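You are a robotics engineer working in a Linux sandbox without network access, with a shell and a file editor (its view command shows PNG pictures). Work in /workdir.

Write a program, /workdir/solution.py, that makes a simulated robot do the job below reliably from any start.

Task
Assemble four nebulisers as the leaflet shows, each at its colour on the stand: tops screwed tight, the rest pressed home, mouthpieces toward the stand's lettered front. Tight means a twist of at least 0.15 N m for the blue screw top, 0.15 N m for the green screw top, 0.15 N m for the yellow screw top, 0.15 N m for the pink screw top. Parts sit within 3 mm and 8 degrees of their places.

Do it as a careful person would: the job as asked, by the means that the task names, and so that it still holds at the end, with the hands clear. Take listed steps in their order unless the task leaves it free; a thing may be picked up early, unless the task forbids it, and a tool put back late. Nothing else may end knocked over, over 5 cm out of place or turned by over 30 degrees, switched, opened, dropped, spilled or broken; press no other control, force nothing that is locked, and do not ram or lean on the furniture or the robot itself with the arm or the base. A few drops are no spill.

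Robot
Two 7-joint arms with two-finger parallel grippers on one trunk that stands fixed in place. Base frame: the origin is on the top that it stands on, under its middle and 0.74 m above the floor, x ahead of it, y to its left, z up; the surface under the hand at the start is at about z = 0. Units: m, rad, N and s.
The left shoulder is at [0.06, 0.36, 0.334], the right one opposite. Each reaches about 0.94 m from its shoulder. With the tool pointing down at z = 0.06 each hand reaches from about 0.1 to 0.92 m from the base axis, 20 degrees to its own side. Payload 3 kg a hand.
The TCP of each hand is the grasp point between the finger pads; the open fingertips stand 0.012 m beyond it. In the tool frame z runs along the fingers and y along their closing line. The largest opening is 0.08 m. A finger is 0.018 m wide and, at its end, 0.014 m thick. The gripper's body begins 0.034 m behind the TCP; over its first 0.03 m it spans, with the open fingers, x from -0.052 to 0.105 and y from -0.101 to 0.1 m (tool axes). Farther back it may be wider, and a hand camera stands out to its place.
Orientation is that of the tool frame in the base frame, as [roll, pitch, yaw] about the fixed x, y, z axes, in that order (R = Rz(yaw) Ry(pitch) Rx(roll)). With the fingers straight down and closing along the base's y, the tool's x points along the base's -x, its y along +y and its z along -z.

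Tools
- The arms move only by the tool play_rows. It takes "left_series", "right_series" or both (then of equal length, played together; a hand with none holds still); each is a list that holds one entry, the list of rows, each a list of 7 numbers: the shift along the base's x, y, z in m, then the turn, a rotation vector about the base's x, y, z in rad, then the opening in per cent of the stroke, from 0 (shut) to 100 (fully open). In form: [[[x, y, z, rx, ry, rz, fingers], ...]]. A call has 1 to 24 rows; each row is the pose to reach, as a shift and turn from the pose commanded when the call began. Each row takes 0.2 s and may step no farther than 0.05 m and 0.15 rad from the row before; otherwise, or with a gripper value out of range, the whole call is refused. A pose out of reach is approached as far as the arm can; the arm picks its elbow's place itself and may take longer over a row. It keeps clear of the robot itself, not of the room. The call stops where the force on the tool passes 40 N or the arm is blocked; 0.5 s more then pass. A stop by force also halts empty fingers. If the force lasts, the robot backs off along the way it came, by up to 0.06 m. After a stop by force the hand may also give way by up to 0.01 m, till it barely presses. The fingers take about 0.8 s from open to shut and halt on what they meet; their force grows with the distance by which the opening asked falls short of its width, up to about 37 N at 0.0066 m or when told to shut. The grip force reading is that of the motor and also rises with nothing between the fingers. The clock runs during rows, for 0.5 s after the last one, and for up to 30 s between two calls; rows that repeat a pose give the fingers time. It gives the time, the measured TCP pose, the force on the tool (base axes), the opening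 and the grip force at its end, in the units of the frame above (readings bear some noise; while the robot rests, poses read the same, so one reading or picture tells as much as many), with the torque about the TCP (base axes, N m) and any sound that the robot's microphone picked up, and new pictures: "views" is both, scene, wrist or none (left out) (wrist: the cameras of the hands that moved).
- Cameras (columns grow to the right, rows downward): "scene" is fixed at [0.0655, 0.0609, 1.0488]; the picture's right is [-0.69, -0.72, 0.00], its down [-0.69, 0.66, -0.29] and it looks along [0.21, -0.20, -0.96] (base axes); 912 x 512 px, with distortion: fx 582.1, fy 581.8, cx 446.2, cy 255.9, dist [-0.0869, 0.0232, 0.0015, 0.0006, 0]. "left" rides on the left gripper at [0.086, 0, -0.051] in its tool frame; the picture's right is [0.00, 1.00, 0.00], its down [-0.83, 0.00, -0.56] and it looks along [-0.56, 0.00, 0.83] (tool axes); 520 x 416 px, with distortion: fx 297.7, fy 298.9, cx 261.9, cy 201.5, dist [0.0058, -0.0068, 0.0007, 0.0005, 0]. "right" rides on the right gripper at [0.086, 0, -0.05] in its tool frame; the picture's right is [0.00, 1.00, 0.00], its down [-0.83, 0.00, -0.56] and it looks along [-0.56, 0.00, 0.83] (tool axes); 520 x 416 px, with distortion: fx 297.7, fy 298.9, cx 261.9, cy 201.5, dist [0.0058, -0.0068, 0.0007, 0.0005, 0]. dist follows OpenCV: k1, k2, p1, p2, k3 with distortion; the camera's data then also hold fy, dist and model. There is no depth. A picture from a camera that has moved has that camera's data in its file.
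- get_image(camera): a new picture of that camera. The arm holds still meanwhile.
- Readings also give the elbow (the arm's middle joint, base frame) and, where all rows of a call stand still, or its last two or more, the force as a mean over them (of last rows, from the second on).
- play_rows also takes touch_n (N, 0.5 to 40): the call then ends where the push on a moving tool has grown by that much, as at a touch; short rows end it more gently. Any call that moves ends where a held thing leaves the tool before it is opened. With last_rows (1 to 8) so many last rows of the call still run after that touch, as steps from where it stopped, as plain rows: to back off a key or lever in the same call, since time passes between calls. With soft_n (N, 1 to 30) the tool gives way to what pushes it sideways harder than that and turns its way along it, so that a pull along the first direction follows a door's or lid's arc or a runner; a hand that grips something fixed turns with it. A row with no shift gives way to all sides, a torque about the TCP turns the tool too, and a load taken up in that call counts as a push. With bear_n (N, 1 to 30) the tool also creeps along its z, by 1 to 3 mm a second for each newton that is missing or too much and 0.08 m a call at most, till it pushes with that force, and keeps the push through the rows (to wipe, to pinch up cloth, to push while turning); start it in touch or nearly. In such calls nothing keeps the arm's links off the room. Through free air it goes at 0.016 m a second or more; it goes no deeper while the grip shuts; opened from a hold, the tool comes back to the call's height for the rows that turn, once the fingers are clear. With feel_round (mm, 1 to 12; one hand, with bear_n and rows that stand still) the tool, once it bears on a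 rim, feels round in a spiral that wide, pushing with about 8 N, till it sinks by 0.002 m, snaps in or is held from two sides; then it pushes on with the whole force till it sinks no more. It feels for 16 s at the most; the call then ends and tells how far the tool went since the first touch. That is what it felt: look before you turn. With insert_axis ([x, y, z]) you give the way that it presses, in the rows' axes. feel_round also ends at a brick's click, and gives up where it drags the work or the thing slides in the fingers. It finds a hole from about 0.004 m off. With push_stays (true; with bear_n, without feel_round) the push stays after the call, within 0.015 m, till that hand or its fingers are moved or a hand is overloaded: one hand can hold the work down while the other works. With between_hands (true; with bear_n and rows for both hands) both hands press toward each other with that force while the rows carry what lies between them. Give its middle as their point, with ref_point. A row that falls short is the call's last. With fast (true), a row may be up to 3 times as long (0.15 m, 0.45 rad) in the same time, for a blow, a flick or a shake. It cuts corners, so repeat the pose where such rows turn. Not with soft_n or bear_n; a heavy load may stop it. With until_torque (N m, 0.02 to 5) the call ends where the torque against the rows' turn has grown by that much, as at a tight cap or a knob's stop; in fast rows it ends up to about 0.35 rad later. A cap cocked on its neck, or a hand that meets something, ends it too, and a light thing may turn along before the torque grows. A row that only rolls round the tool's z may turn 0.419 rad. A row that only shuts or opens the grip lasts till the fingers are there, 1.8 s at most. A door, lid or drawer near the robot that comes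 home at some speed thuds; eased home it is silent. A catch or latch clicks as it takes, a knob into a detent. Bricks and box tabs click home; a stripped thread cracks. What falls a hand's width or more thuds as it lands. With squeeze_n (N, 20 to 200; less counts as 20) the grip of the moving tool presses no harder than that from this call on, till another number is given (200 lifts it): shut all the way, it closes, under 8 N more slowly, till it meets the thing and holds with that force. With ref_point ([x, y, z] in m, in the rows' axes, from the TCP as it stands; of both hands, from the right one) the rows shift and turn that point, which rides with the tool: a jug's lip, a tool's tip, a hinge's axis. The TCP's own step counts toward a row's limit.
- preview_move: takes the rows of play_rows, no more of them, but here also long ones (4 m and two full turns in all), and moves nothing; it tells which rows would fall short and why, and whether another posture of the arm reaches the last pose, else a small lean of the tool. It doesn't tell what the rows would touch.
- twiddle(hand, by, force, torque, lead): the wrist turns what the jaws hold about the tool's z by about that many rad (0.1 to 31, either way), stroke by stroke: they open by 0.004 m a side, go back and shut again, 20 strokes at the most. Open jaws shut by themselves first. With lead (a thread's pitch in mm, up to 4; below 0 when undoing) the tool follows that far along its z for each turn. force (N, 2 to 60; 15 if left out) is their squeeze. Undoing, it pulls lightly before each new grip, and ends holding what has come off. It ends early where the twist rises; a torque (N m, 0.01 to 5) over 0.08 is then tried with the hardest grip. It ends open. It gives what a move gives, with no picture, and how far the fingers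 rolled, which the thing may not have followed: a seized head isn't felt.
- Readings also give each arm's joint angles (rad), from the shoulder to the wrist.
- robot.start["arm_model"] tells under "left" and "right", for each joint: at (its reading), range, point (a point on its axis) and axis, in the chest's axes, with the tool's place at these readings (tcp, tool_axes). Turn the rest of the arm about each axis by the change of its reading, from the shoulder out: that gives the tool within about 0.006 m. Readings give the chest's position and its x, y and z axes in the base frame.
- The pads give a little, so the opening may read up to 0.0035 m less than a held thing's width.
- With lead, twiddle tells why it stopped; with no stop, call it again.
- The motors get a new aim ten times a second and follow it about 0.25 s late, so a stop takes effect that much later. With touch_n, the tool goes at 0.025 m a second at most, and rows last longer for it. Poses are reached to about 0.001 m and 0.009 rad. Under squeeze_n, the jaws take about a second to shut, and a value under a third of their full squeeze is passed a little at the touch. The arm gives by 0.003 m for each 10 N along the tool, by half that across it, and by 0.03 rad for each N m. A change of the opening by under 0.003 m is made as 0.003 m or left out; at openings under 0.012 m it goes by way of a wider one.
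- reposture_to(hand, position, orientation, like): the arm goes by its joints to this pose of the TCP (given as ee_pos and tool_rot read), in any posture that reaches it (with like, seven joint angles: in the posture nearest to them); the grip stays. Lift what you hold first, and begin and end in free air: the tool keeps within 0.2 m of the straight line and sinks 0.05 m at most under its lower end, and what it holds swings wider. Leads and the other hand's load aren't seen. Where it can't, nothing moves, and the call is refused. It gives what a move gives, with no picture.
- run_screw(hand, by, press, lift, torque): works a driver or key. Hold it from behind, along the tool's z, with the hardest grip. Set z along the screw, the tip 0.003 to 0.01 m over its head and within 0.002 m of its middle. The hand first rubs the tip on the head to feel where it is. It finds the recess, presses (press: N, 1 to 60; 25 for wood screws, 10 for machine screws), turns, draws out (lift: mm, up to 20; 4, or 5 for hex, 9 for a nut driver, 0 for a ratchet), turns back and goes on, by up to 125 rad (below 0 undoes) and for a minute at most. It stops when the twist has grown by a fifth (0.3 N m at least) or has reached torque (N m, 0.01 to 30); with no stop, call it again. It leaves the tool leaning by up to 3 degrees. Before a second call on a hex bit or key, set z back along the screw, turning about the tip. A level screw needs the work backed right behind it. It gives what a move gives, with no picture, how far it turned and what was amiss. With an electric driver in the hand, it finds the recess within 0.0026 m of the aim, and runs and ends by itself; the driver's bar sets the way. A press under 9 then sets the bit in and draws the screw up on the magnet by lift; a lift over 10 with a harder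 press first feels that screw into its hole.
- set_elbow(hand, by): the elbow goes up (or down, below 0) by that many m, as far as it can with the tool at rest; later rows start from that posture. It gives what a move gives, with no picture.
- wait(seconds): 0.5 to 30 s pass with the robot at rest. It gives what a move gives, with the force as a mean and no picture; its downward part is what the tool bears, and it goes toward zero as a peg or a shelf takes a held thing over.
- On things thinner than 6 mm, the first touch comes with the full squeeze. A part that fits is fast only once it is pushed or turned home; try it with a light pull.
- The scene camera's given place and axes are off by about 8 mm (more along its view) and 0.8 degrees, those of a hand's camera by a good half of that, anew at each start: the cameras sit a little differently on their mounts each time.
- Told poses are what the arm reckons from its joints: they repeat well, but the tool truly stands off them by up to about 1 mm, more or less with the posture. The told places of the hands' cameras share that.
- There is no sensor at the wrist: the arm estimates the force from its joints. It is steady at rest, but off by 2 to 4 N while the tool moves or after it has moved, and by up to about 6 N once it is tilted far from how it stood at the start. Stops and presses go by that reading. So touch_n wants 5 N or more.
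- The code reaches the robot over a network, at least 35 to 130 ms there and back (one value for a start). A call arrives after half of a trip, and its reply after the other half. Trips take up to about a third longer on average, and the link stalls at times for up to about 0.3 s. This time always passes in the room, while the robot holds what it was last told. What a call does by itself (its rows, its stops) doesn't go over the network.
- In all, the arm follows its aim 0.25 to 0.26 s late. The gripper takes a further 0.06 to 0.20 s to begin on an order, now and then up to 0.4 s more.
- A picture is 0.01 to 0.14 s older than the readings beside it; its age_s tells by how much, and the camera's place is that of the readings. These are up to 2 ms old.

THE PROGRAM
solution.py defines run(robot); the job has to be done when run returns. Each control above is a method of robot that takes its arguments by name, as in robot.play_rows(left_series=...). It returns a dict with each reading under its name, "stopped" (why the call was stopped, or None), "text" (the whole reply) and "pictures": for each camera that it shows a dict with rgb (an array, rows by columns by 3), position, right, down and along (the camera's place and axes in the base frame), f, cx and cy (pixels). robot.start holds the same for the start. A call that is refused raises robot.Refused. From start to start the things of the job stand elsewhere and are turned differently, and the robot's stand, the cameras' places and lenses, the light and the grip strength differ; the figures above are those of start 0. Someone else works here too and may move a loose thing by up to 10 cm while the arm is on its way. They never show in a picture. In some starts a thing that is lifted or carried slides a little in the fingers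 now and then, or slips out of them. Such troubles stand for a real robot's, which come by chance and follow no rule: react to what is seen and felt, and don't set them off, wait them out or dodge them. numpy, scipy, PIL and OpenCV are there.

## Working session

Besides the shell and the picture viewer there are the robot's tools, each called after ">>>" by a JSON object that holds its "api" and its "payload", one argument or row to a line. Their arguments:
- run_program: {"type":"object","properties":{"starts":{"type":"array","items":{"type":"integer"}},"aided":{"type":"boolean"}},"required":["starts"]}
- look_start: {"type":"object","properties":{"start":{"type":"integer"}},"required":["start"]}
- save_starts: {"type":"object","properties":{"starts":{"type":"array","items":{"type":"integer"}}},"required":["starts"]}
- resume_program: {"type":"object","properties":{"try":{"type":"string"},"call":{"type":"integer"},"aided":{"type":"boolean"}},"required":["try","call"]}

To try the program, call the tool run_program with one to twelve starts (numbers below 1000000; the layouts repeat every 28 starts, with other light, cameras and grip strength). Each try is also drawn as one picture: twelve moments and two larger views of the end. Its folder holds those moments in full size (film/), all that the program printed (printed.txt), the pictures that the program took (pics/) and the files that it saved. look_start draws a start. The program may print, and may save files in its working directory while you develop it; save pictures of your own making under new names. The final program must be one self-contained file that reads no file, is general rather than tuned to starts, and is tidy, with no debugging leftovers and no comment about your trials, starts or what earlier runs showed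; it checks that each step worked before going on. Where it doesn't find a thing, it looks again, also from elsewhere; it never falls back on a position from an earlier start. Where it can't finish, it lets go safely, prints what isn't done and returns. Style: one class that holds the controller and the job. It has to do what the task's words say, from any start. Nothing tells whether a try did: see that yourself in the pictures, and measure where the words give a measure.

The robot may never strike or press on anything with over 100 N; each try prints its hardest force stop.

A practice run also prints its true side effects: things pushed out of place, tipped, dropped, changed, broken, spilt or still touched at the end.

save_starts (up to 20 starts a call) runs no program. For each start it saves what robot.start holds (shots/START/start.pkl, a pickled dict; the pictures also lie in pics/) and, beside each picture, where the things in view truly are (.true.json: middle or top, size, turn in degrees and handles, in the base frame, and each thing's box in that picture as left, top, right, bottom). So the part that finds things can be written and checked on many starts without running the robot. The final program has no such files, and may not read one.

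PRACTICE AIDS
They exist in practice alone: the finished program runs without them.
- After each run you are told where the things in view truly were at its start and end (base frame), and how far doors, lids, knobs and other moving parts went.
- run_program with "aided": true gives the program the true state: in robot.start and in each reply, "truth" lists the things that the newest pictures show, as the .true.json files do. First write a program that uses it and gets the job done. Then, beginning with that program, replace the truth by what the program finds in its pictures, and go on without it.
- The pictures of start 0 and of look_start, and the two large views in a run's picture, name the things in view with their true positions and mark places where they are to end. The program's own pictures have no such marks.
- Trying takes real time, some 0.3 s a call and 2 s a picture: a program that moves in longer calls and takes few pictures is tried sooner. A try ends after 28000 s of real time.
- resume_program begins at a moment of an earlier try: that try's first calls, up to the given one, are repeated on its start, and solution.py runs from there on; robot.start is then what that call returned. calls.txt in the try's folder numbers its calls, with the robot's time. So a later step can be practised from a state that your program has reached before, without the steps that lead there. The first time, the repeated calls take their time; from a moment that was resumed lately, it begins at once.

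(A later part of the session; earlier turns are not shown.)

```bash
cd /workdir; cat src/70_job.py; cat dev/wrap.py dev/off.py dev/res.py dev/see.py build.sh
```

```text
    # ---- Handling ----

    def reach(self, hand, p, R=None, within=0.0007):
        if not self.move(hand, p, R, within):
            raise RuntimeError("a pose is out of reach")

    def go(self, hand, q):
        if not self.travel(hand, q):
            raise RuntimeError("there is no clear way for the arm")

    def lower(self, hand, depth, touch=9):
        """Go down until something is touched; tell whether it was."""
        return bool(self.play(hand, -depth * UP, stride=0.005, still=0, touch_n=touch))

    def rise(self, hand, height):
        p, R = self.pose(hand)
        self.move(hand, p + height * UP, R, within=0.01)

    def refit(self, views, part, reach):
        """A loose part as close views show it."""
        fallen = tilt_of(part) > 0.05
        play = [0.01, 0.01, 0.001, 0.05 * fallen, 0.05 * fallen, 0.2 * (fallen or part.kind == "mouthpiece")]
        return self.fit(views, part, play, reach, [thing for thing in self.things() if thing is not part])

    def in_hand(self, view):
        """The held part as a view shows it."""
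        twist = 0.02 * (self.held.kind == "mouthpiece" or abs(self.held.lean) > 0.1)
        return self.fit([view], self.carried(), [0.0005, 0.0003, 0.003, 0.003, 0.02, twist], 0.007, axes=view.R, rounds=9)

    def check_grip(self, view):
        """Make sure that the part is still held, and follow it if it has slid."""
        held = self.held
        if abs(self.width(held.hand) - held.width) > 0.005 + 0.1 * held.width:
            raise RuntimeError("the fingers don't hold the part as they should")
        seen = self.in_hand(view)
        before, now = (self.project(view, skin_of(part)[:, :3]) for part in (self.carried(), seen))
        if seen.score > 0.5 and length(now - before).max() > 5:
            held.p, held.R = (seen.p - view.p) @ view.R, view.R.T @ seen.R

    def pick_up(self, part, way):
        """Look closely at a part and take it; return False if it has to be planned anew."""
        held, hand = way.held, way.held.hand
        self.fingers(hand, way.take.opening)
        self.go(hand, way.take.q)
        views, seen = [], part
        for reach in (0.01, 0.003):
            views.append(self.look(hand))
            if self.refit(views[-1:], part, reach).score < 0.4:
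                raise RuntimeError("a part is not where it was")
            seen = self.refit(views, part, reach)
            jump = length(middle_of(seen) - middle_of(part))
            part.p, part.R = seen.p, seen.R
            if jump > 0.004:
                return False
            p, R = self.holding(held, part)
            above = max(0.01, skin_of(part)[:, 2].max() + 0.022 - p[2])
            self.reach(hand, p + above * UP, R, 0.002 if len(views) == 1 else 0.0005)
        if self.lower(hand, above, 14):
            self.rise(hand, 0.04)
            raise RuntimeError("the fingers met something on the way down")
        self.fingers(hand, 0)
        if abs(self.width(hand) - held.width) > 0.004:
            self.fingers(hand, way.take.opening)
            raise RuntimeError("the fingers missed the part")
        p, R = self.pose(hand)
        held.p, held.R = (part.p - p) @ R, R.T @ part.R
        held.p[1] -= (held.p + held.R[:, 2] * (-held.p @ held.R[:, 2]))[1]
        self.parts = [other for other in self.parts if other is not part]
        self.held = held
        self.rise(hand, way.take.rise)
        return True

    def let_go(self, rise):
        """Open a little so that the part settles, then more, and leave upward."""
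        held, self.held = self.held, None
        self.opening[held.hand] = self.width(held.hand) + 0.004
        self.play(held.hand, still=4)
        self.fingers(held.hand, held.width + 0.009)
        self.rise(held.hand, rise)

    def set_down(self, put):
        """Put the held part on the table and note where it stands."""
        hand = self.held.hand
        self.go(hand, put.q)
        self.check_grip(self.look(hand))
        p, R = put.p, put.R
        self.reach(hand, p + 0.02 * UP, R, 0.002)
        drop = skin_of(self.carried())[:, 2].min() + 0.0015
        self.lower(hand, min(drop, self.hand_gap(*self.pose(hand), self.width(hand), self.clutter) + 0.02), 7)
        part = self.carried()
        self.let_go(0.06)
        R = part.R
        if tilt_of(part) < 0.4:
            R = spin(np.cross(R[:, 2], UP) / np.sinc(tilt_of(part) / np.pi)) @ R
        guess = resting(part.kind, part.colour, np.append(part.p[:2], max(0, skin_of(part)[:, 2].min())), R)
        guess.p[:2] = part.p[:2]
        seen = self.refit([self.look(hand)], guess, 0.01)
        self.parts.append(seen)
        if seen.score < 0.4:
            raise RuntimeError("a part did not stay as it was set down")

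    # ---- Assembling ----

    def sight_stand(self, views, reach):
        """Follow the stand in close views; tell whether it is where it was."""
        others = [thing for thing in self.things() if thing is not self.stand]
        level = moved(self.stand, np.append(self.stand.p[:2], SLAB_TOP), self.stand.R)
        stand = self.fit(views, level, [0.005, 0.005, 0.001, 0, 0, 0.03], reach, others)
        if stand.score < 0.4:
            return False
        self.stand = stand
        return True

    def sight_place(self, views, kind, colour):
        """A part's place as the nebuliser under it shows it."""
        stack = moved(self.stand, self.stand.p, self.stand.R)
        stack.colour = colour
        others = [thing for thing in self.things() if thing is not self.stand]
        return self.place_of(kind, colour, self.fit(views, stack, [0.001, 0.001, 0.0003, 0, 0, 0], 0.002, others))

    def line_up(self, kind, colour, views):
        """Bring the held part over its place, just above the tip that it goes over."""
        place = self.sight_place(views, kind, colour)
        R = self.carried().R
        if kind != "mouthpiece":
            place.R = spin(np.cross(R[:, 2], UP) / np.sinc(np.arccos(min(1, R[2, 2])) / np.pi)) @ R
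        place.p[2] += MOUTHS[kind] - SEATS[kind] + 0.005
        self.reach(self.held.hand, *self.holding(self.held, place), 0.0004 if len(views) > 1 else 0.002)

    def proud(self, kind):
        """How far the held part is above its seat."""
        return self.carried().p[2] - SEATS[kind] - self.stand.p[2] + SLAB_TOP

    def insert(self, kind, colour):
        """Lower the held part onto its place; tell whether it went on."""
        hand = self.held.hand
        slack = 0.0035 + THREAD * (kind == "top")
        self.lower(hand, self.proud(kind) + 0.002)
        if self.proud(kind) > slack:
            self.play(hand, still=5, bear_n=10, feel_round=3, insert_axis=[0, 0, -1])
        return self.proud(kind) < slack

    def press(self, hand):
        """Press the held part down; tell whether it snapped home."""
        self.sounds = ""
        self.play(hand, still=12, bear_n=29, soft_n=4, insert_axis=[0, 0, -1])
        return "snap" in self.sounds

    def set_on(self, kind, colour, put):
        """Carry the held part to its place, put it on and press it home."""
        hand = self.held.hand
        for _ in range(4):
            self.go(hand, put.q)
            views = [self.look(hand)]
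            self.check_grip(views[0])
            before = self.place_of(kind, colour).p
            if not self.sight_stand(views, 0.008):
                self.take_stock()
            elif length(self.place_of(kind, colour).p - before) < 0.006:
                self.line_up(kind, colour, views)
                views.append(self.look(hand))
                self.check_grip(views[1])
                if self.sight_stand(views, 0.003):
                    self.line_up(kind, colour, views)
                    if self.insert(kind, colour):
                        break
                self.rise(hand, put.p[2] + put.rise - self.pose(hand)[0][2])
            put = self.put(self.held, partial(self.seat_goals, kind, colour), self.room(), self.joints(hand))
            if put is None:
                raise RuntimeError("the place is out of reach")
        else:
            raise RuntimeError("the part would not go on")
        home = kind in ("cone", "top") or self.press(hand) or self.press(hand)
        self.let_go(0.05)
        return home

    def tighten(self, colour):
        """Screw a top down by its skirt until the twist is reached."""
        room = self.room()
        height, width = SKIRT_GRIP
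        p = self.sighted("top", colour).p + height * UP
        ways = []
        for hand in SIDE:
            for yaw in YAWS:
                sweep = [(p - THREAD * UP, tool(yaw - by)) for by in (0, 0.4, 0.8, 1.2)]
                if min(self.hand_gap(*pose, width + 0.014, room) for pose in sweep) > 0.001:
                    ways.append((*self.chain(hand, [(p + 0.05 * UP, tool(yaw)), sweep[0], sweep[-1]], room), hand, yaw))
        cost, q, hand, yaw = min(ways, key=lambda way: way[0] + (way[2] != self.hands()[0]), default=[np.inf] * 4)
        if not np.isfinite(cost):
            raise RuntimeError("a top is out of reach for screwing")
        self.fingers(hand, width + 0.012)
        self.go(hand, q)
        p = self.sighted("top", colour, hand).p + height * UP
        self.reach(hand, p + 0.02 * UP, tool(yaw))
        if self.lower(hand, 0.02, 14):
            raise RuntimeError("the fingers met something on the way down")
        for _ in range(14):
            stopped = self.call("twiddle", hand=hand, by=1.0, force=20, torque=TWIST, lead=1000 * THREAD)
            self.opening[hand] = self.width(hand)
            if stopped:
                break
            p[2] = max(self.pose(hand)[0][2], SEATS["top"] + height - 0.001)
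            self.reach(hand, p, tool(yaw))
        self.rise(hand, 0.06)
        return "torque asked for" in (stopped or "")

    def sighted(self, kind, colour, hand=None):
        """A part on its nebuliser, as it was seen last or as a hand sees it now."""
        if hand:
            views = [self.look(hand)]
            if not self.sight_stand(views, 0.005):
                raise RuntimeError("the stand is not where it was")
            place = self.sight_place(views, kind, colour)
            self.last = self.fit(views, place, [0.001, 0.001, 0.004, 0.05, 0.05, 0.2 * (kind == "mouthpiece")],
                                 0.005, [self.stand] * (kind != "cone"))
        return self.last

    def fit_part(self, kind, colour):
        """Make one attempt at a step: fetch its part and seat it, or make the part easier to take."""
        place = self.place_of(kind, colour)
        parts = [part for part in self.parts if (part.kind, part.colour) == (kind, place.colour)]
        if not parts:
            raise RuntimeError("the part is not to be seen")
        parts.sort(key=lambda part: length(part.p - place.p) + tilt_of(part))
        goals = partial(self.seat_goals, kind, colour)
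        part = parts[0]
        way = tilt_of(part) < 0.3 and self.way(part, (0, 0.2, -0.2, 0.35, -0.35, 0.5, -0.5), goals)
        if not way:
            way = self.way_round(part)
            if not way:
                raise RuntimeError("the part is out of reach")
            if self.pick_up(part, way):
                self.set_down(way.put)
        elif self.pick_up(part, way):
            hand = way.held.hand
            home = self.set_on(kind, colour, way.put)
            seen = self.sighted(kind, colour, hand)
            if kind == "top":
                home = self.tighten(colour)
                seen = self.sighted(kind, colour, self.hands()[0])
            self.judge(kind, colour, seen, home)

    def judge(self, kind, colour, seen, home):
        self.seated.append((kind, colour))

    def recover(self):
        """After a mishap: put down what is held, lift the hands and take stock anew."""
        self.stale = True
        if self.held and self.width(self.held.hand) < 0.6 * self.held.width:
            self.held = None
        hand = self.hands()[0]
        self.rise(hand, max(0, 0.16 - self.pose(hand)[0][2]))
        if self.held:
            put = self.put(self.held, partial(self.table_goals, [(s, h) for s in self.spots() for h in YAWS[::2]], [(0, 0)]), self.room(), self.joints(hand))
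            self.set_down(put)

    def wake(self):
        """Lift both hands and draw them back from where the leaflet may stand."""
        for hand in SIDE:
            self.rise(hand, max(0, 0.34 - self.pose(hand)[0][2]))
        for hand in SIDE:
            self.move(hand, np.minimum(self.pose(hand)[0], [EASEL_X, 1, 1]))

    def work(self):
        self.wake()
        attempts = Counter()
        while len(self.seated) < len(STEPS):
            step = next(step for step in STEPS if step not in self.seated)
            attempts[step] += 1
            if attempts[step] > 8:
                break
            try:
                if self.stale:
                    self.take_stock()
                self.fit_part(*step)
            except RuntimeError as trouble:
                print(f"{step[1]} {step[0]}: {trouble}")
                self.recover()
        for hand in self.hands():
            self.travel(hand, self.rest[hand])
        if len(self.seated) < len(STEPS):
            print("not done:", ", ".join(f"{colour} {kind}" for kind, colour in STEPS
                                         if (kind, colour) not in self.seated))


def run(robot):
    Nebulisers(robot).work()


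# ---- DEV WRAPPER ----
import pickle as _pk, zlib as _z, base64 as _b, time as _tm, traceback as _tb
np.set_printoptions(precision=1, suppress=True, linewidth=220)
_F = open('trace.txt', 'w'); _S = {}; _H = []; _STOP = 99; _T = [0]; _MAXT = 12
def _L(n, *a):
    print('%4d %6.1f' % (n.robot.count, n.now['time']), *a, file=_F, flush=True)
class _Robot:
    def __init__(s, r): s.r = r; s.start = r.start; s.Refused = r.Refused; s.count = 0; s.pics = []; s.truth = {}
    def __getattr__(s, name):
        def f(**k):
            try:
                out = getattr(s.r, name)(**k)
            except s.Refused as e:
                print('%4d' % s.count, '      REFUSED', name, k.get('hand'), np.round(k.get('position', 0), 3).tolist(), np.round(k.get('like', 0), 2).tolist(), 'from', np.round(s.n.joints(k.get('hand', 'left')), 2).tolist(), str(e)[:260], file=_F, flush=True)
                raise
            s.count += 1
            if name == 'reposture_to' and abs(np.array(out[k['hand'] + '_joint angles']) - k['like']).max() > 0.35:
                print('%4d' % s.count, '      other posture', np.round(k['like'], 2).tolist(), np.round(out[k['hand'] + '_joint angles'], 2).tolist(), file=_F, flush=True)
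            if name == 'get_image':
                s.pics.append((s.count, s.n.tag, k['camera'], {**{a: b for a, b in s.n.now.items() if a not in ('pictures', 'truth', 'text')}, **out}))
                s.truth = out.get('truth', [])
            elif out.get('stopped') or out.get('heard') or name == 'twiddle' or 'bear_n' in k:
                h = k.get('hand') or [x for x in SIDE if x + '_series' in k][0] if name != 'wait' else s.n.hands()[0]
                print('%4d %6.1f' % (s.count, out['time']), '   >', name, h[0], [x for x in k if x not in ('hand', 'views', 'position', 'like', 'orientation', 'insert_axis') and 'series' not in x][:2], np.array(out[h + '_ee_pos']) * 1000, 'F', out[h + '_contact_force'], 'w', out[h + '_grip_width'], 'q7 %.2f' % out[h + '_joint angles'][6],
                      {x: str(out[x])[:110] for x in out if out[x] and not any(x.startswith(y) for y in ('left', 'right', 'chest', 'text', 'pictures', 'truth', 'time'))}, file=_F, flush=True)
            return out
        return f
def _d(x):
    if isinstance(x, Record):
        if hasattr(x, 'take'): return 'way %s lean %.2f cost %.1f+%.1f take %s put %s' % (x.held.hand, x.held.lean, x.take.cost, x.put.cost, x.take.p * 1000, x.put.p * 1000)
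        if hasattr(x, 'kind'): return '%s %s %s tilt %.1f yaw %.1f sc %.2f/%d' % (x.colour, x.kind, x.p * 1000, np.degrees(tilt_of(x)), np.degrees(np.arctan2(x.R[1, 0], x.R[0, 0])), getattr(x, 'score', 0), getattr(x, 'seen', 0))
        return '.'
    if isinstance(x, (list, tuple, partial)) : return '.'
    return str(x)
def _wrap(name):
    g = getattr(Nebulisers, name)
    def f(n, *a, **k):
        if name == 'fit_part':
            if len(n.seated) >= _STOP or _T[0] > _MAXT: raise KeyboardInterrupt
            n.tag = '%s %s' % a; _L(n, '==', n.tag)
            _S[n.robot.count] = _z.compress(_pk.dumps({k: v for k, v in vars(n).items() if k not in ('robot', 'now')})), {k: v for k, v in n.now.items() if k not in ('pictures', 'truth', 'text')}
        if name == 'take_stock': n.tag = 'stock'
        t = _tm.process_time(); r = g(n, *a, **k); t = _tm.process_time() - t
        if name == 'take_stock':
            _L(n, 'stock cpu %.0f' % t, _d(n.stand), 'missing', n.missing(), {h: np.r_[n.lens[h][:3] * 1000, np.degrees(n.lens[h][3:6]), n.lens[h][6] * 100, n.lens[h][7:]] for h in SIDE}, ' '.join('%s%s:%.2f%s' % (p.colour[0], p.kind[:3], p.score, '(%d)' % np.degrees(tilt_of(p)) if tilt_of(p) > 0.05 else '') for p in n.parts))
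        elif name == 'route':
            if r is None: _L(n, '   no route', a[0], np.round(n.joints(a[0]), 2).tolist(), np.round(a[1], 2).tolist())
        elif name == 'in_hand':
            v = a[0]; loc = lambda x: (x - v.p) @ v.R * 1000; c = n.carried()
            px = length(n.project(v, skin_of(c)[:, :3]) - n.project(v, skin_of(r)[:, :3])).max()
            tr = [(loc(np.array(q['centre'])), q['tilt']) for q in n.robot.truth if length(middle_of(c) - q['centre']) < 0.015]
            _L(n, '  in_hand px %.1f sc %.2f/%d' % (px, r.score, r.seen), 'mid', loc(middle_of(c)), '->', loc(middle_of(r)), 'tilt %.1f -> %.1f' % (np.degrees(tilt_of(c)), np.degrees(tilt_of(r))), 'truth', *tr[:1])
            _H.append((n.robot.count, Record(**vars(n.held)), tr))
        elif name == 'sight_stand': _L(n, ' ', name, r, _d(n.stand))
        elif name == 'insert': _L(n, ' ', name, r, 'proud %.1f' % (1000 * n.proud(a[0])))
        elif name == 'press': _L(n, ' ', name, r, 'proud %.1f' % (1000 * n.proud(n.held.kind)))
        elif name == 'pick_up': _L(n, ' ', name, r, _d(n.held) if r else '', 'w %.4f' % n.width(a[1].held.hand))
        elif name == 'sight_place': pass
        elif name != 'fit_part': _L(n, ' ', name, _d(r), 'cpu %.0f' % t if t > 3 else '')
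        if name == 'sighted' or (name == 'refit' and len(a[0]) > 1):
            for q in n.robot.truth:
                if length(middle_of(r) - q['centre']) < 0.008: _L(n, '      truth', q['name'], np.array(q['centre']) * 1000, q['foot_top_z'], q['yaw'], q['tilt'])
        return r
    setattr(Nebulisers, name, f)
for _m in ('route', 'fit_part', 'take_stock', 'way', 'refit', 'in_hand', 'pick_up', 'sight_stand', 'sight_place', 'insert', 'press', 'tighten', 'sighted'):
    if hasattr(Nebulisers, _m): _wrap(_m)
_print = print
def run(robot):
    global print
    r = _Robot(robot); n = Nebulisers(r); r.n = n; n.tag = ''
    def print(*a, **k):
        if 'file' in k: return _print(*a, **k)
        _T[0] += 1; _L(n, '!!', *a); _print(int(n.now['time']), *a)
    try:
        _setup(n)
        n.work()
    except KeyboardInterrupt:
        pass
    except Exception:
        _L(n, _tb.format_exc()); _print(_tb.format_exc()[-600:])
    finally:
        _pk.dump((r.pics, n.lens), open('log.pkl', 'wb')); _pk.dump(_S, open('states.pkl', 'wb')); _pk.dump(_H, open('held.pkl', 'wb'))
def _setup(n): pass
"""offline harness"""
import pickle, sys, glob, time, os
sys.path.insert(0,'/workdir/dev')
from tile import tile
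def source():
    parts=sorted(glob.glob('/workdir/src/*.py'))
    s=''
    for f in parts:
        if os.path.basename(f).startswith('20_') and not os.path.exists('/workdir/src/10_init.py'):
            s+='''
class Nebulisers:
    def __init__(self, robot):
        self.robot, self.now, self.sounds, self.held = robot, robot.start, "", None
        self.limits = {h: np.array(robot.start["arm_model"][h]["range"]).T for h in SIDE}
        self.opening = {h: STROKE for h in SIDE}
        self.rest = {h: np.array([-0.9, -0.35, 0, 2.5, 0, 1.0, -0.8]) for h in SIDE}
        self.casts = {h: [np.ones(3)] for h in SIDE}
        self.lens = {h: np.zeros(10) for h in SIDE}
        self.parts=[]; self.stand=None; self.fixtures=np.zeros((0,4))
'''
        s+=open(f).read()
    return s
open('/workdir/dev/_all.py','w').write(source())
exec(compile(source(),'/workdir/dev/_all.py','exec'))
np.set_printoptions(precision=2,suppress=True,linewidth=200)
class Fake:
    def __init__(s,start=1): s.start=pickle.load(open(f'/workdir/shots/{start}/start.pkl','rb'))
    def get_image(s,camera): return s.r
def mkview(n,hand,r):
    n.robot.r=r; n.now={**n.now,**r}; v=n.look(hand); v.rgb=r['pictures'][hand]['rgb']; return v
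def draw(n,v,things,crop=None,sc=3,half=40,others=()):
    im=cv2.resize(np.ascontiguousarray(v.rgb[:,:,::-1]),None,fx=sc,fy=sc,interpolation=cv2.INTER_CUBIC)
    for t in things:
        _,sp,_,_=n.outline(v,t,n.covers(v,t,others))
        for u in (sp+.5)*sc-.5: cv2.circle(im,(int(round(u[0])),int(round(u[1]))),0 if sc<3 else 1,(0,0,255) if t.colour!='pink' else (0,255,255),-1)
    if crop is not None:
        c=n.project(v,crop)*sc
        im=cv2.getRectSubPix(im,(2*half*sc,2*half*sc),(float(round(c[0]))+.5,float(round(c[1]))+.5))
    return np.ascontiguousarray(im[::-1,::-1])
import zlib
def load(run,call=None):
    """controller state at the last fit_part start before call, and the run's pictures"""
    pics,lens=pickle.load(open(f'/workdir/runs/{run}/log.pkl','rb')); S=pickle.load(open(f'/workdir/runs/{run}/states.pkl','rb'))
    n=Nebulisers(Fake(int(run.split('start')[1])%28)); n.lens=lens
    if call is not None:
        c=max(k for k in S if k<=call); vars(n).update(pickle.loads(zlib.decompress(S[c][0]))); n.now={**n.now,**S[c][1]}
    return n,{c:(h,r) for c,tag,h,r in pics}
def view(n,P,c): return mkview(n,*P[c])
def show(ims,out,cols=3):
    ims=list(ims)
    while len(ims)%cols: ims.append(ims[0]*0)
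    cv2.imwrite('/workdir/dev/'+out,np.vstack([np.hstack(ims[i:i+cols]) for i in range(0,len(ims),cols)]))
def D(x): return '%s %s %s tilt %.1f yaw %.1f sc %.2f/%d' % (x.colour, x.kind, x.p * 1000, np.degrees(tilt_of(x)), np.degrees(np.arctan2(x.R[1, 0], x.R[0, 0])), getattr(x, 'score', 0), getattr(x, 'seen', 0))
"""usage: res.py run_folder call [steps to stop after] -> builds solution.py that resumes with the saved state"""
import sys, pickle, base64, subprocess
S=pickle.load(open(f'/workdir/runs/{sys.argv[1]}/states.pkl','rb')); c=int(sys.argv[2])
blob=base64.b64encode(S[c][0]).decode()
extra=f"""
def _setup(n):
    vars(n).update(_pk.loads(_z.decompress(_b.b64decode('{blob}'))))
    n.robot.count = {c}
    Nebulisers.wake = lambda n: None
"""
if len(sys.argv)>3: extra+=f"STEPS_ALL = list(STEPS); _STOP = {sys.argv[3]}\n"
if len(sys.argv)>4: extra+=open(sys.argv[4]).read()
open('/tmp/extra.py','w').write(extra)
subprocess.run(['/workdir/build.sh','dev','/tmp/extra.py'])
"""see.py run out.png cols scale call..."""
import sys,pickle,cv2,numpy as np
pics,lens=pickle.load(open(f'/workdir/runs/{sys.argv[1]}/log.pkl','rb'))
cols,sc=int(sys.argv[3]),float(sys.argv[4])
ims=[]
for a in sys.argv[5:]:
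    lo,hi=(map(int,a.split('-')) if '-' in a else (int(a),)*2)
    for c,tag,h,r in pics:
        if lo<=c<=hi:
            im=cv2.resize(np.ascontiguousarray(r['pictures'][h]['rgb'][::-1,::-1,::-1]),None,fx=sc,fy=sc,interpolation=cv2.INTER_AREA)
            cv2.putText(im,f'{c} {h[0]} {tag}',(4,14),0,0.45,(0,0,255),1); ims.append(im)
while len(ims)%cols: ims.append(ims[0]*0)
cv2.imwrite('/workdir/dev/'+sys.argv[2],np.vstack([np.hstack(ims[i:i+cols]) for i in range(0,len(ims),cols)]))
#!/bin/bash
# usage: build.sh [dev [extra.py]]
cd /workdir
cat src/*.py > solution.py
if [ "$1" = dev ]; then cat dev/wrap.py $2 >> solution.py; fi
python -m py_compile solution.py && wc -l solution.py
```

View /workdir/start0/pics/000_scene.png

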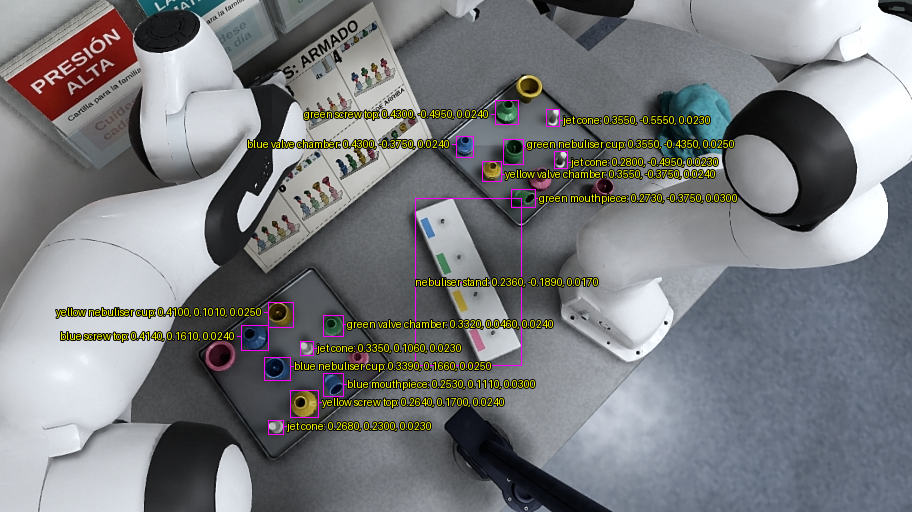

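```bash
cd /workdir; ls runs | tail -20; ls runs/027_start10; sed -n 1,60p runs/027_start10/trace.txt | cut -c1-260
```

```text
018_start1
018_start10
018_start20
018_start21
018_start7
019_start1
020_start1
020_start7
021_start1
021_start7
022_start1
022_start7
023_start1
024_start1
024_start7
025_start1
026_start1
027_start1
027_start10
027_start7
calls.txt
film
film.png
held.pkl
log.pkl
pics
printed.txt
solution.py
states.pkl
trace.txt
 111  168.0 stock cpu 35 None stand [283.6  52.8  21.5] tilt 0.0 yaw -89.1 sc 0.91/1304 missing [] {'left': array([ 0.8, -3.6, -3. ,  0.1, -0.4,  0.2,  0. , -0.2, -0.3, -0.1]), 'right': array([-4.6,  1.4,  3.1, -0. , -0.2, -0. ,  0.5, -0.4,  0.1, -0.2])} pmas:
 111  168.0 == cup blue
 111  168.0   way way left lean 0.00 cost 2.4+1.1 take [339.4 390.5  33. ] put [281.9 165.3  52.5] 
 115  191.4   refit blue cup [339.4 391.5   3. ] tilt 0.0 yaw 180.0 sc 0.89/120 
 115  191.4   refit blue cup [339.4 391.5   3. ] tilt 0.0 yaw 180.0 sc 0.89/120 
 117  192.9   refit blue cup [339.2 391.5   2.6] tilt 0.0 yaw 180.0 sc 0.86/120 
 117  192.9   refit blue cup [339.3 392.    2.2] tilt 0.0 yaw 180.0 sc 0.86/240 
 117  192.9       truth blue nebuliser cup [339. 391.  25.] [0.004, 0.045] -88.0 0
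 124  202.6   pick_up True blue cup [ 0.6  0.  30. ] tilt 179.9 yaw 90.2 sc 0.87/341 w 0.0360
 128  207.0   in_hand px 2.6 sc 0.88/120 mid [0.6 0.  9.8] -> [ 0.9  0.3 10. ] tilt 0.0 -> 0.5 truth (array([1.8, 0.6, 7.6]), 0)
 128  207.0   sight_stand True None stand [283.7  54.1  21.5] tilt 0.0 yaw -89.2 sc 0.98/234
 130  208.2   in_hand px 1.4 sc 0.86/120 mid [0.6 0.  9.8] -> [0.8 0.1 9.8] tilt 0.0 -> 0.4 truth (array([1.7, 0.5, 7.1]), 0)
 130  208.2   sight_stand True None stand [283.8  54.   21.5] tilt 0.0 yaw -89.1 sc 0.99/474
 135  214.4    > play_rows l ['touch_n'] [282.9 166.9  51.4] F [3.0, 0.5, 0.6] w 0.036 q7 0.26 {'stopped': 'stopped in row 4 (left hand): the force on the tool changed by as much as was asked; the commanded pose now li', 'stopped in row 4 (left hand)': "the fo
 135  214.4   insert True proud -0.0
 136  217.7    > play_rows l ['bear_n', 'soft_n'] [282.7 167.5  49.8] F [0.6, 3.4, 29.0] w 0.036 q7 0.26 {'heard': 'snap'}
 136  217.7   press True proud -1.6
 140  222.3   sight_stand True None stand [283.6  54.1  21.5] tilt 0.0 yaw -89.0 sc 0.98/228
 140  222.3   sighted blue cup [281.4 166.7  20.5] tilt 0.9 yaw -89.0 sc 0.96/120 
 140  222.3       truth blue nebuliser cup [281. 167.  43.] [0.022, 0.063] -147.0 0
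 140  222.3 == cup green
 140  222.3   way way right lean 0.00 cost 0.8+0.8 take [ 355.  -234.7   33. ] put [282.9  91.6  52.5] 
 147  235.1   refit green cup [ 355.3 -234.4    2.7] tilt 0.0 yaw 90.0 sc 0.90/120 
 147  235.1   refit green cup [ 355.3 -234.4    2.7] tilt 0.0 yaw 90.0 sc 0.90/120 
 149  236.7   refit green cup [ 355.3 -234.5    2.3] tilt 0.0 yaw 90.0 sc 0.83/120 
 149  236.7   refit green cup [ 355.6 -233.9    1.8] tilt 0.0 yaw 90.0 sc 0.89/240 
 149  236.7       truth green nebuliser cup [ 355. -235.   25.] [0.004, 0.045] -90.0 0
 156  246.2   pick_up True green cup [ 0.4  0.  30.1] tilt 179.8 yaw 150.3 sc 0.85/295 w 0.0360
 159  250.9   in_hand px 1.1 sc 0.74/112 mid [0.4 0.  9.9] -> [ 0.7 -0.1  9.9] tilt 0.4 -> 0.3 truth (array([0.8, 0.1, 7.5]), 0)
 159  250.9   sight_stand True None stand [283.6  53.3  21.6] tilt 0.0 yaw -89.0 sc 0.93/482
 161  252.4   in_hand px 1.3 sc 0.80/110 mid [0.4 0.  9.9] -> [ 0.7 -0.2  9.8] tilt 0.1 -> 0.2 truth (array([ 0.9, -0.3,  7.4]), 0)
 161  252.4   sight_stand True None stand [283.6  53.3  21.4] tilt 0.0 yaw -89.0 sc 0.94/864
 166  258.6    > play_rows r ['touch_n'] [283.7  91.   51.3] F [-0.4, -1.4, 2.1] w 0.036 q7 1.45 {'stopped': 'stopped in row 4 (right hand): the force on the tool changed by as much as was asked; the commanded pose now l', 'stopped in row 4 (right hand)': "the
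 166  258.6   insert True proud -0.1
 167  261.8    > play_rows r ['bear_n', 'soft_n'] [283.6  90.3  50.2] F [-3.0, -4.0, 28.8] w 0.036 q7 1.45 {'heard': 'snap'}
 167  261.8   press True proud -1.2
 172  267.6   sight_stand True None stand [283.3  53.   21.5] tilt 0.0 yaw -89.0 sc 0.91/461
 172  267.6   sighted green cup [282.5  90.6  20.5] tilt 1.1 yaw -89.0 sc 0.94/120 
 172  267.6       truth green nebuliser cup [282.  90.  43.] [0.022, 0.063] -164.0 0
 172  267.6 == cup yellow
 172  267.6   way way left lean 0.00 cost 0.8+0.5 take [416.2 332.7  33. ] put [283.9  15.6  52.5] 
 179  280.1   refit yellow cup [415.6 331.9   2.1] tilt 0.0 yaw 0.0 sc 0.85/120 
 179  280.1   refit yellow cup [415.6 331.9   2.1] tilt 0.0 yaw 0.0 sc 0.85/120 
 181  281.6   refit yellow cup [415.5 331.    1.3] tilt 0.0 yaw 0.0 sc 0.84/120 
 181  281.6   refit yellow cup [415.5 331.5   1.6] tilt 0.0 yaw 0.0 sc 0.84/240 
 181  281.6       truth yellow nebuliser cup [416. 333.  25.] [0.004, 0.045] -88.0 0
 188  290.7   pick_up True yellow cup [ 0.4 -0.  29.9] tilt 179.8 yaw 74.8 sc 0.90/342 w 0.0350
 191  294.2   in_hand px 2.4 sc 0.82/110 mid [ 0.5 -0.   9.8] -> [1.  0.4 9.2] tilt 0.2 -> 1.0 truth (array([2.4, 0.3, 6.4]), 0)
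 191  294.2   sight_stand True None stand [283.   52.1  22. ] tilt 0.0 yaw -89.0 sc 0.92/394
 193  295.9   in_hand px 4.2 sc 0.82/116 mid [ 0.5 -0.   9.8] -> [1.4 0.1 9.7] tilt 0.2 -> 1.5 truth (array([ 3. , -0. ,  7.6]), 0)
 193  295.9   sight_stand True None stand [282.8  52.2  21.5] tilt 0.0 yaw -88.9 sc 0.86/601
 198  302.3    > play_rows l ['touch_n'] [282.1  15.   50.9] F [0.0, 0.0, 3.1] w 0.035 q7 -2.06 {'stopped': 'stopped in row 5 (left hand): the force on the tool changed by as much as was asked; the commanded pose now li', 'stopped in row 5 (left hand)': "the f
 198  302.3   insert True proud -0.5
 199  305.5    > play_rows l ['bear_n', 'soft_n'] [281.4  15.4  49.2] F [-0.6, 1.0, 29.2] w 0.035 q7 -2.03 {'heard': 'snap'}
 199  305.5   press True proud -2.2
 203  310.1   sight_stand True None stand [282.9  52.5  21.3] tilt 0.0 yaw -89.0 sc 0.71/392
 203  310.1   sighted yellow cup [283.2  15.1  20.1] tilt 1.7 yaw -89.0 sc 0.89/113 
 203  310.1       truth yellow nebuliser cup [284.  15.  43.] [0.022, 0.063] -178.0 0
 203  310.1 == cup pink
 203  310.1   way way left lean 0.20 cost 3.4+1.1 take [ 276.9 -326.7   33. ] put [284.9 -60.   52.3] 
```

```bash
cd /workdir; grep -n "== top blue" runs/027_start10/trace.txt | head -2; awk '/== cone blue/,/== cone green/' runs/027_start10/trace.txt | cut -c1-230;  awk '/== top blue/,/== top green/' runs/027_start10/trace.txt | cut -c1-330
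```

```text
154: 369  534.0 == top blue
 230  346.1 == cone blue
 230  346.1   way way right lean 0.00 cost 2.4+1.1 take [341.3 329.9  41. ] put [281.3 163.8  78.9] 
 238  361.9   refit white cone [340.1 331.7   2.2] tilt 0.0 yaw 180.0 sc 0.69/83 
 238  361.9   refit white cone [340.1 331.7   2.2] tilt 0.0 yaw 180.0 sc 0.69/83 
 240  363.4   refit white cone [338.5 332.8   0.3] tilt 0.0 yaw 180.0 sc 0.87/122 
 240  363.4   refit white cone [339.5 332.3   1.1] tilt 0.0 yaw 180.0 sc 0.70/208 
 240  363.4       truth jet cone [341. 331.  23.] [0.004, 0.042] -88.0 0
 244  368.7   pick_up True white cone [-0.5 -0.1 37.9] tilt 179.9 yaw 150.0 sc 0.70/201 w 0.0122
 247  372.1   in_hand px 1.1 sc 0.77/109 mid [-0.5 -0.  18.9] -> [-0.   0.1 18.6] tilt 0.2 -> 0.9 truth (array([ 1.4,  0.4, 16. ]), 0)
 247  372.1   sight_stand True None stand [282.8  54.1  21.6] tilt 0.0 yaw -89.2 sc 0.87/266
 249  373.4   in_hand px 0.6 sc 0.73/111 mid [-0.5 -0.  18.9] -> [-0.1  0.1 18.7] tilt 0.2 -> 0.3 truth (array([ 1.7, -0.4, 15.3]), 0)
 249  373.4   sight_stand True None stand [282.8  54.1  21.6] tilt 0.0 yaw -89.1 sc 0.87/526
 250  375.5   insert True proud -2.1
 254  379.5   sight_stand True None stand [282.7  54.2  21.4] tilt 0.0 yaw -89.1 sc 0.84/277
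 254  379.5   sighted white cone [280.9 166.8  39.7] tilt 2.4 yaw -89.1 sc 0.59/97 
 254  379.5       truth jet cone [281. 166.  59.] [0.04, 0.078] -132.0 0
 254  379.5 == cone green
 369  534.0 == top blue
 369  534.0   way way left lean 0.00 cost 1.5+1.6 take [414.3 392.6  37. ] put [281.8 163.8  89.1] 
 376  547.3   refit blue top [413.8 394.4   2.1] tilt 0.0 yaw 90.0 sc 0.81/132 
 376  547.3   refit blue top [413.8 394.4   2.1] tilt 0.0 yaw 90.0 sc 0.81/132 
 378  548.8   refit blue top [414.1 395.    1.6] tilt 0.0 yaw 90.0 sc 0.73/152 
 378  548.8   refit blue top [414.  394.6   2. ] tilt 0.0 yaw 90.0 sc 0.74/284 
 378  548.8       truth blue screw top [414. 393.  24.] [0.004, 0.044] -88.0 0
 381  553.4   pick_up True blue top [-0.1 -0.1 34.3] tilt 179.9 yaw -165.3 sc 0.77/348 w 0.0218
 384  557.0   in_hand px 1.6 sc 0.59/137 mid [-0.1 -0.  14.1] -> [-0.2 -0.1 14.6] tilt 0.4 -> 0.7 truth (array([ 1.2, -0.3, 12.1]), 1)
 384  557.0   sight_stand True None stand [282.8  54.6  20.9] tilt 0.0 yaw -89.1 sc 0.87/385
 386  558.3   in_hand px 1.9 sc 0.58/137 mid [-0.1 -0.  14.1] -> [-0.4  0.1 14.7] tilt 0.2 -> 0.1 truth (array([ 1.5,  0.4, 12.1]), 0)
 386  558.3   sight_stand True None stand [282.8  54.7  20.9] tilt 0.0 yaw -89.1 sc 0.83/713
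 391  564.9    > play_rows l ['touch_n'] [280.9 167.5  88.4] F [-0.4, 1.6, 3.8] w 0.0218 q7 1.56 {'stopped': 'stopped in row 7 (left hand): the force on the tool changed by as much as was asked; the commanded pose now li', 'stopped in row 7 (left hand)': "the force on the tool changed by as much as was asked; the commanded pose 
 391  564.9   insert True proud 3.2
 395  568.9   sight_stand True None stand [282.7  54.5  21. ] tilt 0.0 yaw -89.1 sc 0.78/390
 395  568.9   sighted blue top [280.8 167.4  53.8] tilt 0.4 yaw -89.1 sc 0.91/101 
 395  568.9       truth blue screw top [281. 167.  76.] [0.056, 0.096] -101.0 0
 395  568.9   sighted blue top [280.8 167.4  53.8] tilt 0.4 yaw -89.1 sc 0.91/101 
 395  568.9       truth blue screw top [281. 167.  76.] [0.056, 0.096] -101.0 0
 403  583.7   sight_stand True None stand [283.   54.4  21.4] tilt 0.0 yaw -88.8 sc 0.63/268
 403  583.7   sighted blue top [281.  166.4  54.2] tilt 1.2 yaw -88.8 sc 0.71/121 
 403  583.7       truth blue screw top [281. 167.  76.] [0.056, 0.096] -101.0 0
 409  596.7    > twiddle r ['by', 'force'] [280.5 166.   64. ] F [0.7, -0.9, 0.2] w 0.0663 q7 0.22 {'fingers rolled': '0.995', 'strokes': '1'}
 411  606.2    > twiddle r ['by', 'force'] [280.4 166.5  63.5] F [1.3, -0.8, 1.0] w 0.0666 q7 0.24 {'fingers rolled': '0.995', 'strokes': '1'}
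 416  618.9    > twiddle r ['by', 'force'] [280.7 166.5  62.3] F [-0.3, -0.4, 1.6] w 0.067 q7 0.27 {'fingers rolled': '0.995', 'strokes': '1'}
 418  628.4    > twiddle r ['by', 'force'] [280.4 166.2  61.4] F [0.1, 0.2, 0.8] w 0.0673 q7 0.27 {'fingers rolled': '0.995', 'strokes': '1'}
 421  638.9    > twiddle r ['by', 'force'] [280.7 165.9  61.9] F [1.1, -0.3, 1.3] w 0.0673 q7 0.27 {'fingers rolled': '0.995', 'strokes': '1'}
 423  648.4    > twiddle r ['by', 'force'] [280.5 166.7  61.3] F [0.2, -1.3, 1.1] w 0.0673 q7 0.28 {'fingers rolled': '0.995', 'strokes': '1'}
 425  659.7    > twiddle r ['by', 'force'] [280.3 166.3  61.3] F [-0.3, -1.2, 0.8] w 0.067 q7 0.28 {'fingers rolled': '0.995', 'strokes': '1'}
 428  676.3    > twiddle r ['by', 'force'] [280.9 166.9  61.5] F [0.7, -0.4, 0.2] w 0.066 q7 -0.54 {'stopped': 'the twist at the wrist rose to the torque asked for', 'fingers rolled': '0.035', 'strokes': '2'}
 429  677.6   tighten True 
 430  677.6   sight_stand True None stand [282.8  54.5  21.7] tilt 0.0 yaw -89.0 sc 0.56/274
 430  677.6   sighted blue top [280.6 167.3  49.9] tilt 0.9 yaw -89.0 sc 0.80/111 
 430  677.6       truth blue screw top [281. 167.  72.] [0.052, 0.092] -138.0 0
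 430  677.6 == top green
```

```bash
cd /workdir; awk '/== valve pink/,0' runs/027_start10/trace.txt | cut -c1-250 | head -90
```

```text
 724 1277.6 == valve pink
 724 1277.6   way way right lean 0.00 cost 1.6+1.0 take [268.3 268.2  29. ] put [285.1 -60.2 104.8] 
 729 1286.1   refit pink valve [268.5 268.4   3. ] tilt 0.0 yaw -90.0 sc 0.66/120 
 729 1286.1   refit pink valve [268.5 268.4   3. ] tilt 0.0 yaw -90.0 sc 0.66/120 
 731 1287.5   refit pink valve [268.1 269.3   2.4] tilt 0.0 yaw -90.0 sc 0.50/154 
 731 1287.5   refit pink valve [268.4 268.8   2.8] tilt 0.0 yaw -90.0 sc 0.56/274 
 736 1295.0   pick_up True pink valve [ 0.2  0.  25.8] tilt 179.9 yaw 30.0 sc 0.84/283 w 0.0330
 740 1300.3   in_hand px 2.6 sc 0.38/181 mid [0.2 0.  6.3] -> [0.8 0.  6.6] tilt 0.1 -> 0.9 truth
 740 1300.3   sight_stand True None stand [283.2  51.6  21.6] tilt 0.0 yaw -89.1 sc 0.75/643
 742 1301.9   in_hand px 1.8 sc 0.29/177 mid [0.2 0.  6.3] -> [ 0.3 -0.1  6.6] tilt 0.1 -> 0.7 truth
 742 1301.9   sight_stand True None stand [283.3  51.5  21.9] tilt 0.0 yaw -89.1 sc 0.79/1145
 747 1308.6    > play_rows r ['touch_n'] [285.2 -60.3 103. ] F [-1.4, -0.3, 4.2] w 0.033 q7 0.39 {'stopped': 'stopped in row 5 (right hand): the force on the tool changed by as much as was asked; the commanded pose now l', 'stopped in row 5 (right ha
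 747 1308.6   insert True proud -0.7
 748 1311.8    > play_rows r ['bear_n', 'soft_n'] [284.8 -60.6 101.8] F [0.0, -2.6, 27.2] w 0.033 q7 0.40 {'heard': 'snap'}
 748 1311.8   press True proud -1.9
 753 1318.4   sight_stand True None stand [283.1  51.7  22. ] tilt 0.0 yaw -89.2 sc 0.73/624
 753 1318.4   sighted pink valve [284.6 -60.8  75.3] tilt 1.9 yaw -89.2 sc 0.95/86 
 753 1318.4 == mouthpiece blue
 753 1318.4   way way right lean 0.00 cost 4.6+0.8 take [265.1 327.9  28. ] put [281.5 164.2 130. ] 
 755       REFUSED reposture_to right [0.265, 0.328, 0.098] [0.55, 1.2, 1.09, 1.41, -1.1, 1.19, -1.42] from [0.5, -0.47, 0.2, 2.54, 0.1, 1.06, 0.37] it found no way there; nothing moved
 756       REFUSED reposture_to right [0.265, 0.328, 0.098] [0.55, 1.2, 1.09, 1.41, -1.1, 1.19, -1.42] from [0.54, 0.36, 0.63, 1.97, -0.49, 1.13, -0.53] it found no way there; nothing moved
 757       REFUSED reposture_to right [0.265, 0.328, 0.098] [0.55, 1.2, 1.09, 1.41, -1.1, 1.19, -1.42] from [0.56, 0.77, 0.84, 1.69, -0.78, 1.16, -0.98] it found no way there; nothing moved
 760 1329.6   refit blue mouthpiece [264.2 328.3   2.2] tilt 0.0 yaw -87.9 sc 0.64/156 
 760 1329.6   refit blue mouthpiece [264.2 328.3   2.2] tilt 0.0 yaw -87.9 sc 0.64/156 
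 762 1330.9   refit blue mouthpiece [264.2 328.4   1.8] tilt 0.0 yaw -87.8 sc 0.59/167 
 762 1330.9   refit blue mouthpiece [263.3 328.1   1.3] tilt 0.0 yaw -88.0 sc 0.67/322 
 762 1330.9       truth blue mouthpiece [259. 328.  30.] [0.004, 0.055] -88.0 0
 769 1340.9   pick_up True blue mouthpiece [ 0.1  0.  25.3] tilt 180.0 yaw 90.0 sc 0.78/266 w 0.0265
 769       REFUSED reposture_to right [0.281, 0.164, 0.16] [0.18, 0.57, 1.02, 2.11, -0.67, 0.83, -1.54] from [0.54, 1.23, 1.11, 1.4, -1.13, 1.21, -1.39] it found no way there; nothing moved
 773 1345.0   in_hand px 3.7 sc 0.68/117 mid [-7.3  0.  -0.4] -> [-6.7  0.5 -0.3] tilt 0.1 -> 1.0 truth (array([-4.5,  0.1, -3.8]), 0)
 773 1345.0   sight_stand True None stand [282.2  54.2  20.9] tilt 0.0 yaw -89.3 sc 0.85/453
 775 1346.4   in_hand px 3.7 sc 0.65/117 mid [-7.3  0.  -0.4] -> [-6.9  0.6 -0.1] tilt 0.1 -> 0.8 truth (array([-4.6,  0.3, -3.7]), 0)
 775 1346.4   sight_stand True None stand [282.2  54.1  21. ] tilt 0.0 yaw -89.3 sc 0.83/887
 780 1352.5    > play_rows r ['touch_n'] [280.6 167.4 139. ] F [1.0, -0.2, 1.4] w 0.0265 q7 -1.51 {'stopped': 'stopped in row 4 (right hand): the force on the tool changed by as much as was asked; the commanded pose now l', 'stopped in row 4 (right h
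 781 1357.2    > play_rows r ['bear_n', 'feel_round'] [277.4 167.2 131.9] F [1.0, -0.9, 2.3] w 0.0265 q7 -1.49 {'stopped': 'stopped in row 6 (right hand): it sank and bears again, or is held from two sides; the commanded pose is now t', 'the right to
 781 1357.2   insert False proud 3.6
 786 1361.8   in_hand px 4.5 sc 0.65/118 mid [-7.3  0.  -0.4] -> [-6.8  0.5  0.2] tilt 0.2 -> 0.7 truth (array([-4.2, -0.2, -3.7]), 0)
 786 1361.8   sight_stand True None stand [282.1  54.3  20.8] tilt 0.0 yaw -89.4 sc 0.88/451
 788 1363.2   in_hand px 3.6 sc 0.59/117 mid [-7.3  0.  -0.4] -> [-6.9  0.6 -0.1] tilt 0.4 -> 0.8 truth (array([-4.1, -0.2, -3.2]), 1)
 788 1363.2   sight_stand True None stand [282.2  54.2  21. ] tilt 0.0 yaw -89.3 sc 0.84/887
 793 1369.0    > play_rows r ['touch_n'] [280.1 167.9 138.9] F [-0.2, 0.1, 1.5] w 0.0265 q7 -1.68 {'stopped': 'stopped in row 3 (right hand): the force on the tool changed by as much as was asked; the commanded pose now l', 'stopped in row 3 (right h
 794 1373.5    > play_rows r ['bear_n', 'feel_round'] [277.5 167.1 131.5] F [0.1, 1.1, 2.7] w 0.0265 q7 -1.67 {'stopped': 'stopped in row 6 (right hand): it sank and bears again, or is held from two sides; the commanded pose is now t', 'the right too
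 794 1373.5   insert True proud 3.2
 795 1376.8    > play_rows r ['bear_n', 'soft_n'] [277.7 167.1 125.9] F [-1.0, -2.7, 30.7] w 0.0265 q7 -1.65 {'heard': 'snap'}
 795 1376.8   press True proud -2.4
 800 1382.4   sight_stand True None stand [282.   54.2  21.2] tilt 0.0 yaw -89.2 sc 0.84/449
 800 1382.4   sighted blue mouthpiece [279.3 166.5 102.1] tilt 0.5 yaw -90.2 sc 0.82/113 
 800 1382.4       truth blue mouthpiece [273. 167. 130.] [0.104, 0.155] -89.0 0
 800 1382.4 == mouthpiece green
 800 1382.4   way None 
 800 1382.4   way way left lean 0.25 cost 5.7+0.8 take [ 282.  -157.3   26.5] put [399.5 341.4  23.5] 
 808 1397.7   refit green mouthpiece [ 292.5 -162.6   15.6] tilt 91.1 yaw 120.4 sc 0.85/138 
 808 1397.7   refit green mouthpiece [ 292.5 -162.6   15.6] tilt 91.1 yaw 120.4 sc 0.85/138 
 810 1399.1   refit green mouthpiece [ 292.9 -162.5   14.7] tilt 91.0 yaw 132.7 sc 0.78/174 
 810 1399.1   refit green mouthpiece [ 293.3 -162.9   14.3] tilt 91.5 yaw 105.8 sc 0.84/311 
 810 1399.1       truth green mouthpiece [ 265. -157.   17.] [0.004, 0.031] -75.0 89
 814 1404.8   pick_up True green mouthpiece [-12.6  -0.    9.6] tilt 75.2 yaw 5.8 sc 0.89/286 w 0.0248
 818 1409.3   in_hand px 4.1 sc 0.54/155 mid [12.3 -7.4 16. ] -> [12.1 -7.7 15.8] tilt 90.4 -> 89.9 truth (array([15.4, -7.9, 12.6]), 91)
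 820 1412.4    > play_rows l ['touch_n'] [400.  341.7  26.2] F [1.0, -0.9, 1.6] w 0.0245 q7 0.27 {'stopped': 'stopped in row 4 (left hand): the force on the tool changed by as much as was asked; the commanded pose now li', 'stopped in row 4 (left han
 824 1416.4   refit green mouthpiece [408.3 344.9  14.4] tilt 90.2 yaw 125.9 sc 0.93/146 
 824 1416.4 == mouthpiece green
 824 1416.4   way way left lean 0.93 cost 3.6+6.8 take [395.5 337.1  25.2] put [330.5 529.9  18.4] cpu 14
 829 1438.2   refit green mouthpiece [407.  344.3  14.9] tilt 87.2 yaw 23.4 sc 0.79/150 
 829 1438.2   refit green mouthpiece [407.  344.3  14.9] tilt 87.2 yaw 23.4 sc 0.79/150 
 831 1440.4   refit green mouthpiece [407.9 344.4  14.3] tilt 88.8 yaw -19.0 sc 0.93/134 
 831 1440.4   refit green mouthpiece [407.7 344.4  13.9] tilt 89.2 yaw -36.3 sc 0.88/283 
 831 1440.4       truth green mouthpiece [389. 324.  17.] [0.004, 0.031] -16.0 89
 838 1449.2   pick_up True green mouthpiece [ 0.7  0.1 18.5] tilt 143.0 yaw -3.7 sc 0.93/146 w 0.0245
 838       REFUSED reposture_to left [0.348, 0.541, 0.128] [1.01, 0.69, -1.46, 2.54, -2.51, -0.38, -2.5] from [1.87, 0.57, -1.42, 2.84, -2.13, 0.32, 0.07] it found no way there; nothing moved
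 843 1456.9   in_hand px 3.9 sc 0.26/76 mid [-14.5   7.4  -2.3] -> [-14.7   7.8  -1.6] tilt 8.5 -> 9.0 truth (array([-12.8,   7.5,  -4.8]), 9)
 849 1464.1   refit green mouthpiece [313.5 559.6   0.3] tilt 0.0 yaw -85.6 sc 0.07/161 
 849 1464.1 !! green mouthpiece: a part did not stay as it was set down
 919 1556.8 stock cpu 12 None stand [282.2  53.2  20.8] tilt 0.0 yaw -89.1 sc 0.75/2779 missing [] {'left': array([ 0.8, -3.6, -3. ,  0.1, -0.4,  0.2,  0. , -0.2, -0.3, -0.1]), 'right': array([-4.6,  1.4,  3.1, -0. , -0.2, -0. ,  0.5, -0.4,  0.1, -0.
 919 1556.8 == mouthpiece green
 919 1556.8   way way left lean -0.40 cost 2.0+3.0 take [312.9 545.   30.3] put [389.8 309.5  19.5] cpu 5
 924 1575.4   refit green mouthpiece [321.4 541.7  15.2] tilt 75.7 yaw 66.5 sc 0.28/132 
 924 1575.4 !! green mouthpiece: a part is not where it was
 960 1619.6 stock cpu 5 None stand [282.2  53.   21.3] tilt 0.0 yaw -89.1 sc 0.73/1630 missing [] {'left': array([ 0.8, -3.6, -3. ,  0.1, -0.4,  0.2,  0. , -0.2, -0.3, -0.1]), 'right': array([-4.6,  1.4,  3.1, -0. , -0.2, -0. ,  0.5, -0.4,  0.1, -0.2
 960 1619.6 == mouthpiece green
 960 1619.6   way way left lean -0.50 cost 2.1+3.3 take [312.5 544.3  29.9] put [384.3 308.8  19.1] cpu 8
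 966 1641.3   refit green mouthpiece [325.2 540.7  12.9] tilt 76.7 yaw 36.0 sc 0.38/153 
 966 1641.3 !! green mouthpiece: a part is not where it was
1002 1684.5 stock cpu 5 None stand [282.2  53.2  20.9] tilt 0.0 yaw -89.1 sc 0.72/1640 missing [] {'left': array([ 0.8, -3.6, -3. ,  0.1, -0.4,  0.2,  0. , -0.2, -0.3, -0.1]), 'right': array([-4.6,  1.4,  3.1, -0. , -0.2, -0. ,  0.5, -0.4,  0.1, -0.2
1002 1684.5 == mouthpiece green
1002 1684.5   way way left lean -0.50 cost 2.0+3.9 take [313.1 544.1  29.1] put [389.4 310.7  18.4] cpu 9
1008 1707.4   refit green mouthpiece [326.  540.4  12.4] tilt 80.9 yaw 42.6 sc 0.34/156 
1008 1707.4 !! green mouthpiece: a part is not where it was
1112 1842.0 stock cpu 23 None stand [282.4  53.   20.5] tilt 0.0 yaw -89.1 sc 0.67/5023 missing [('mouthpiece', 'green')] {'left': array([ 0.8, -3.6, -3. ,  0.1, -0.4,  0.2,  0. , -0.2, -0.3, -0.1]), 'right': array([-4.6,  1.4,  3.1, -0. , -0.2, -0. 
1112 1842.0 == mouthpiece green
1112 1842.0 !! green mouthpiece: the part is not to be seen
```

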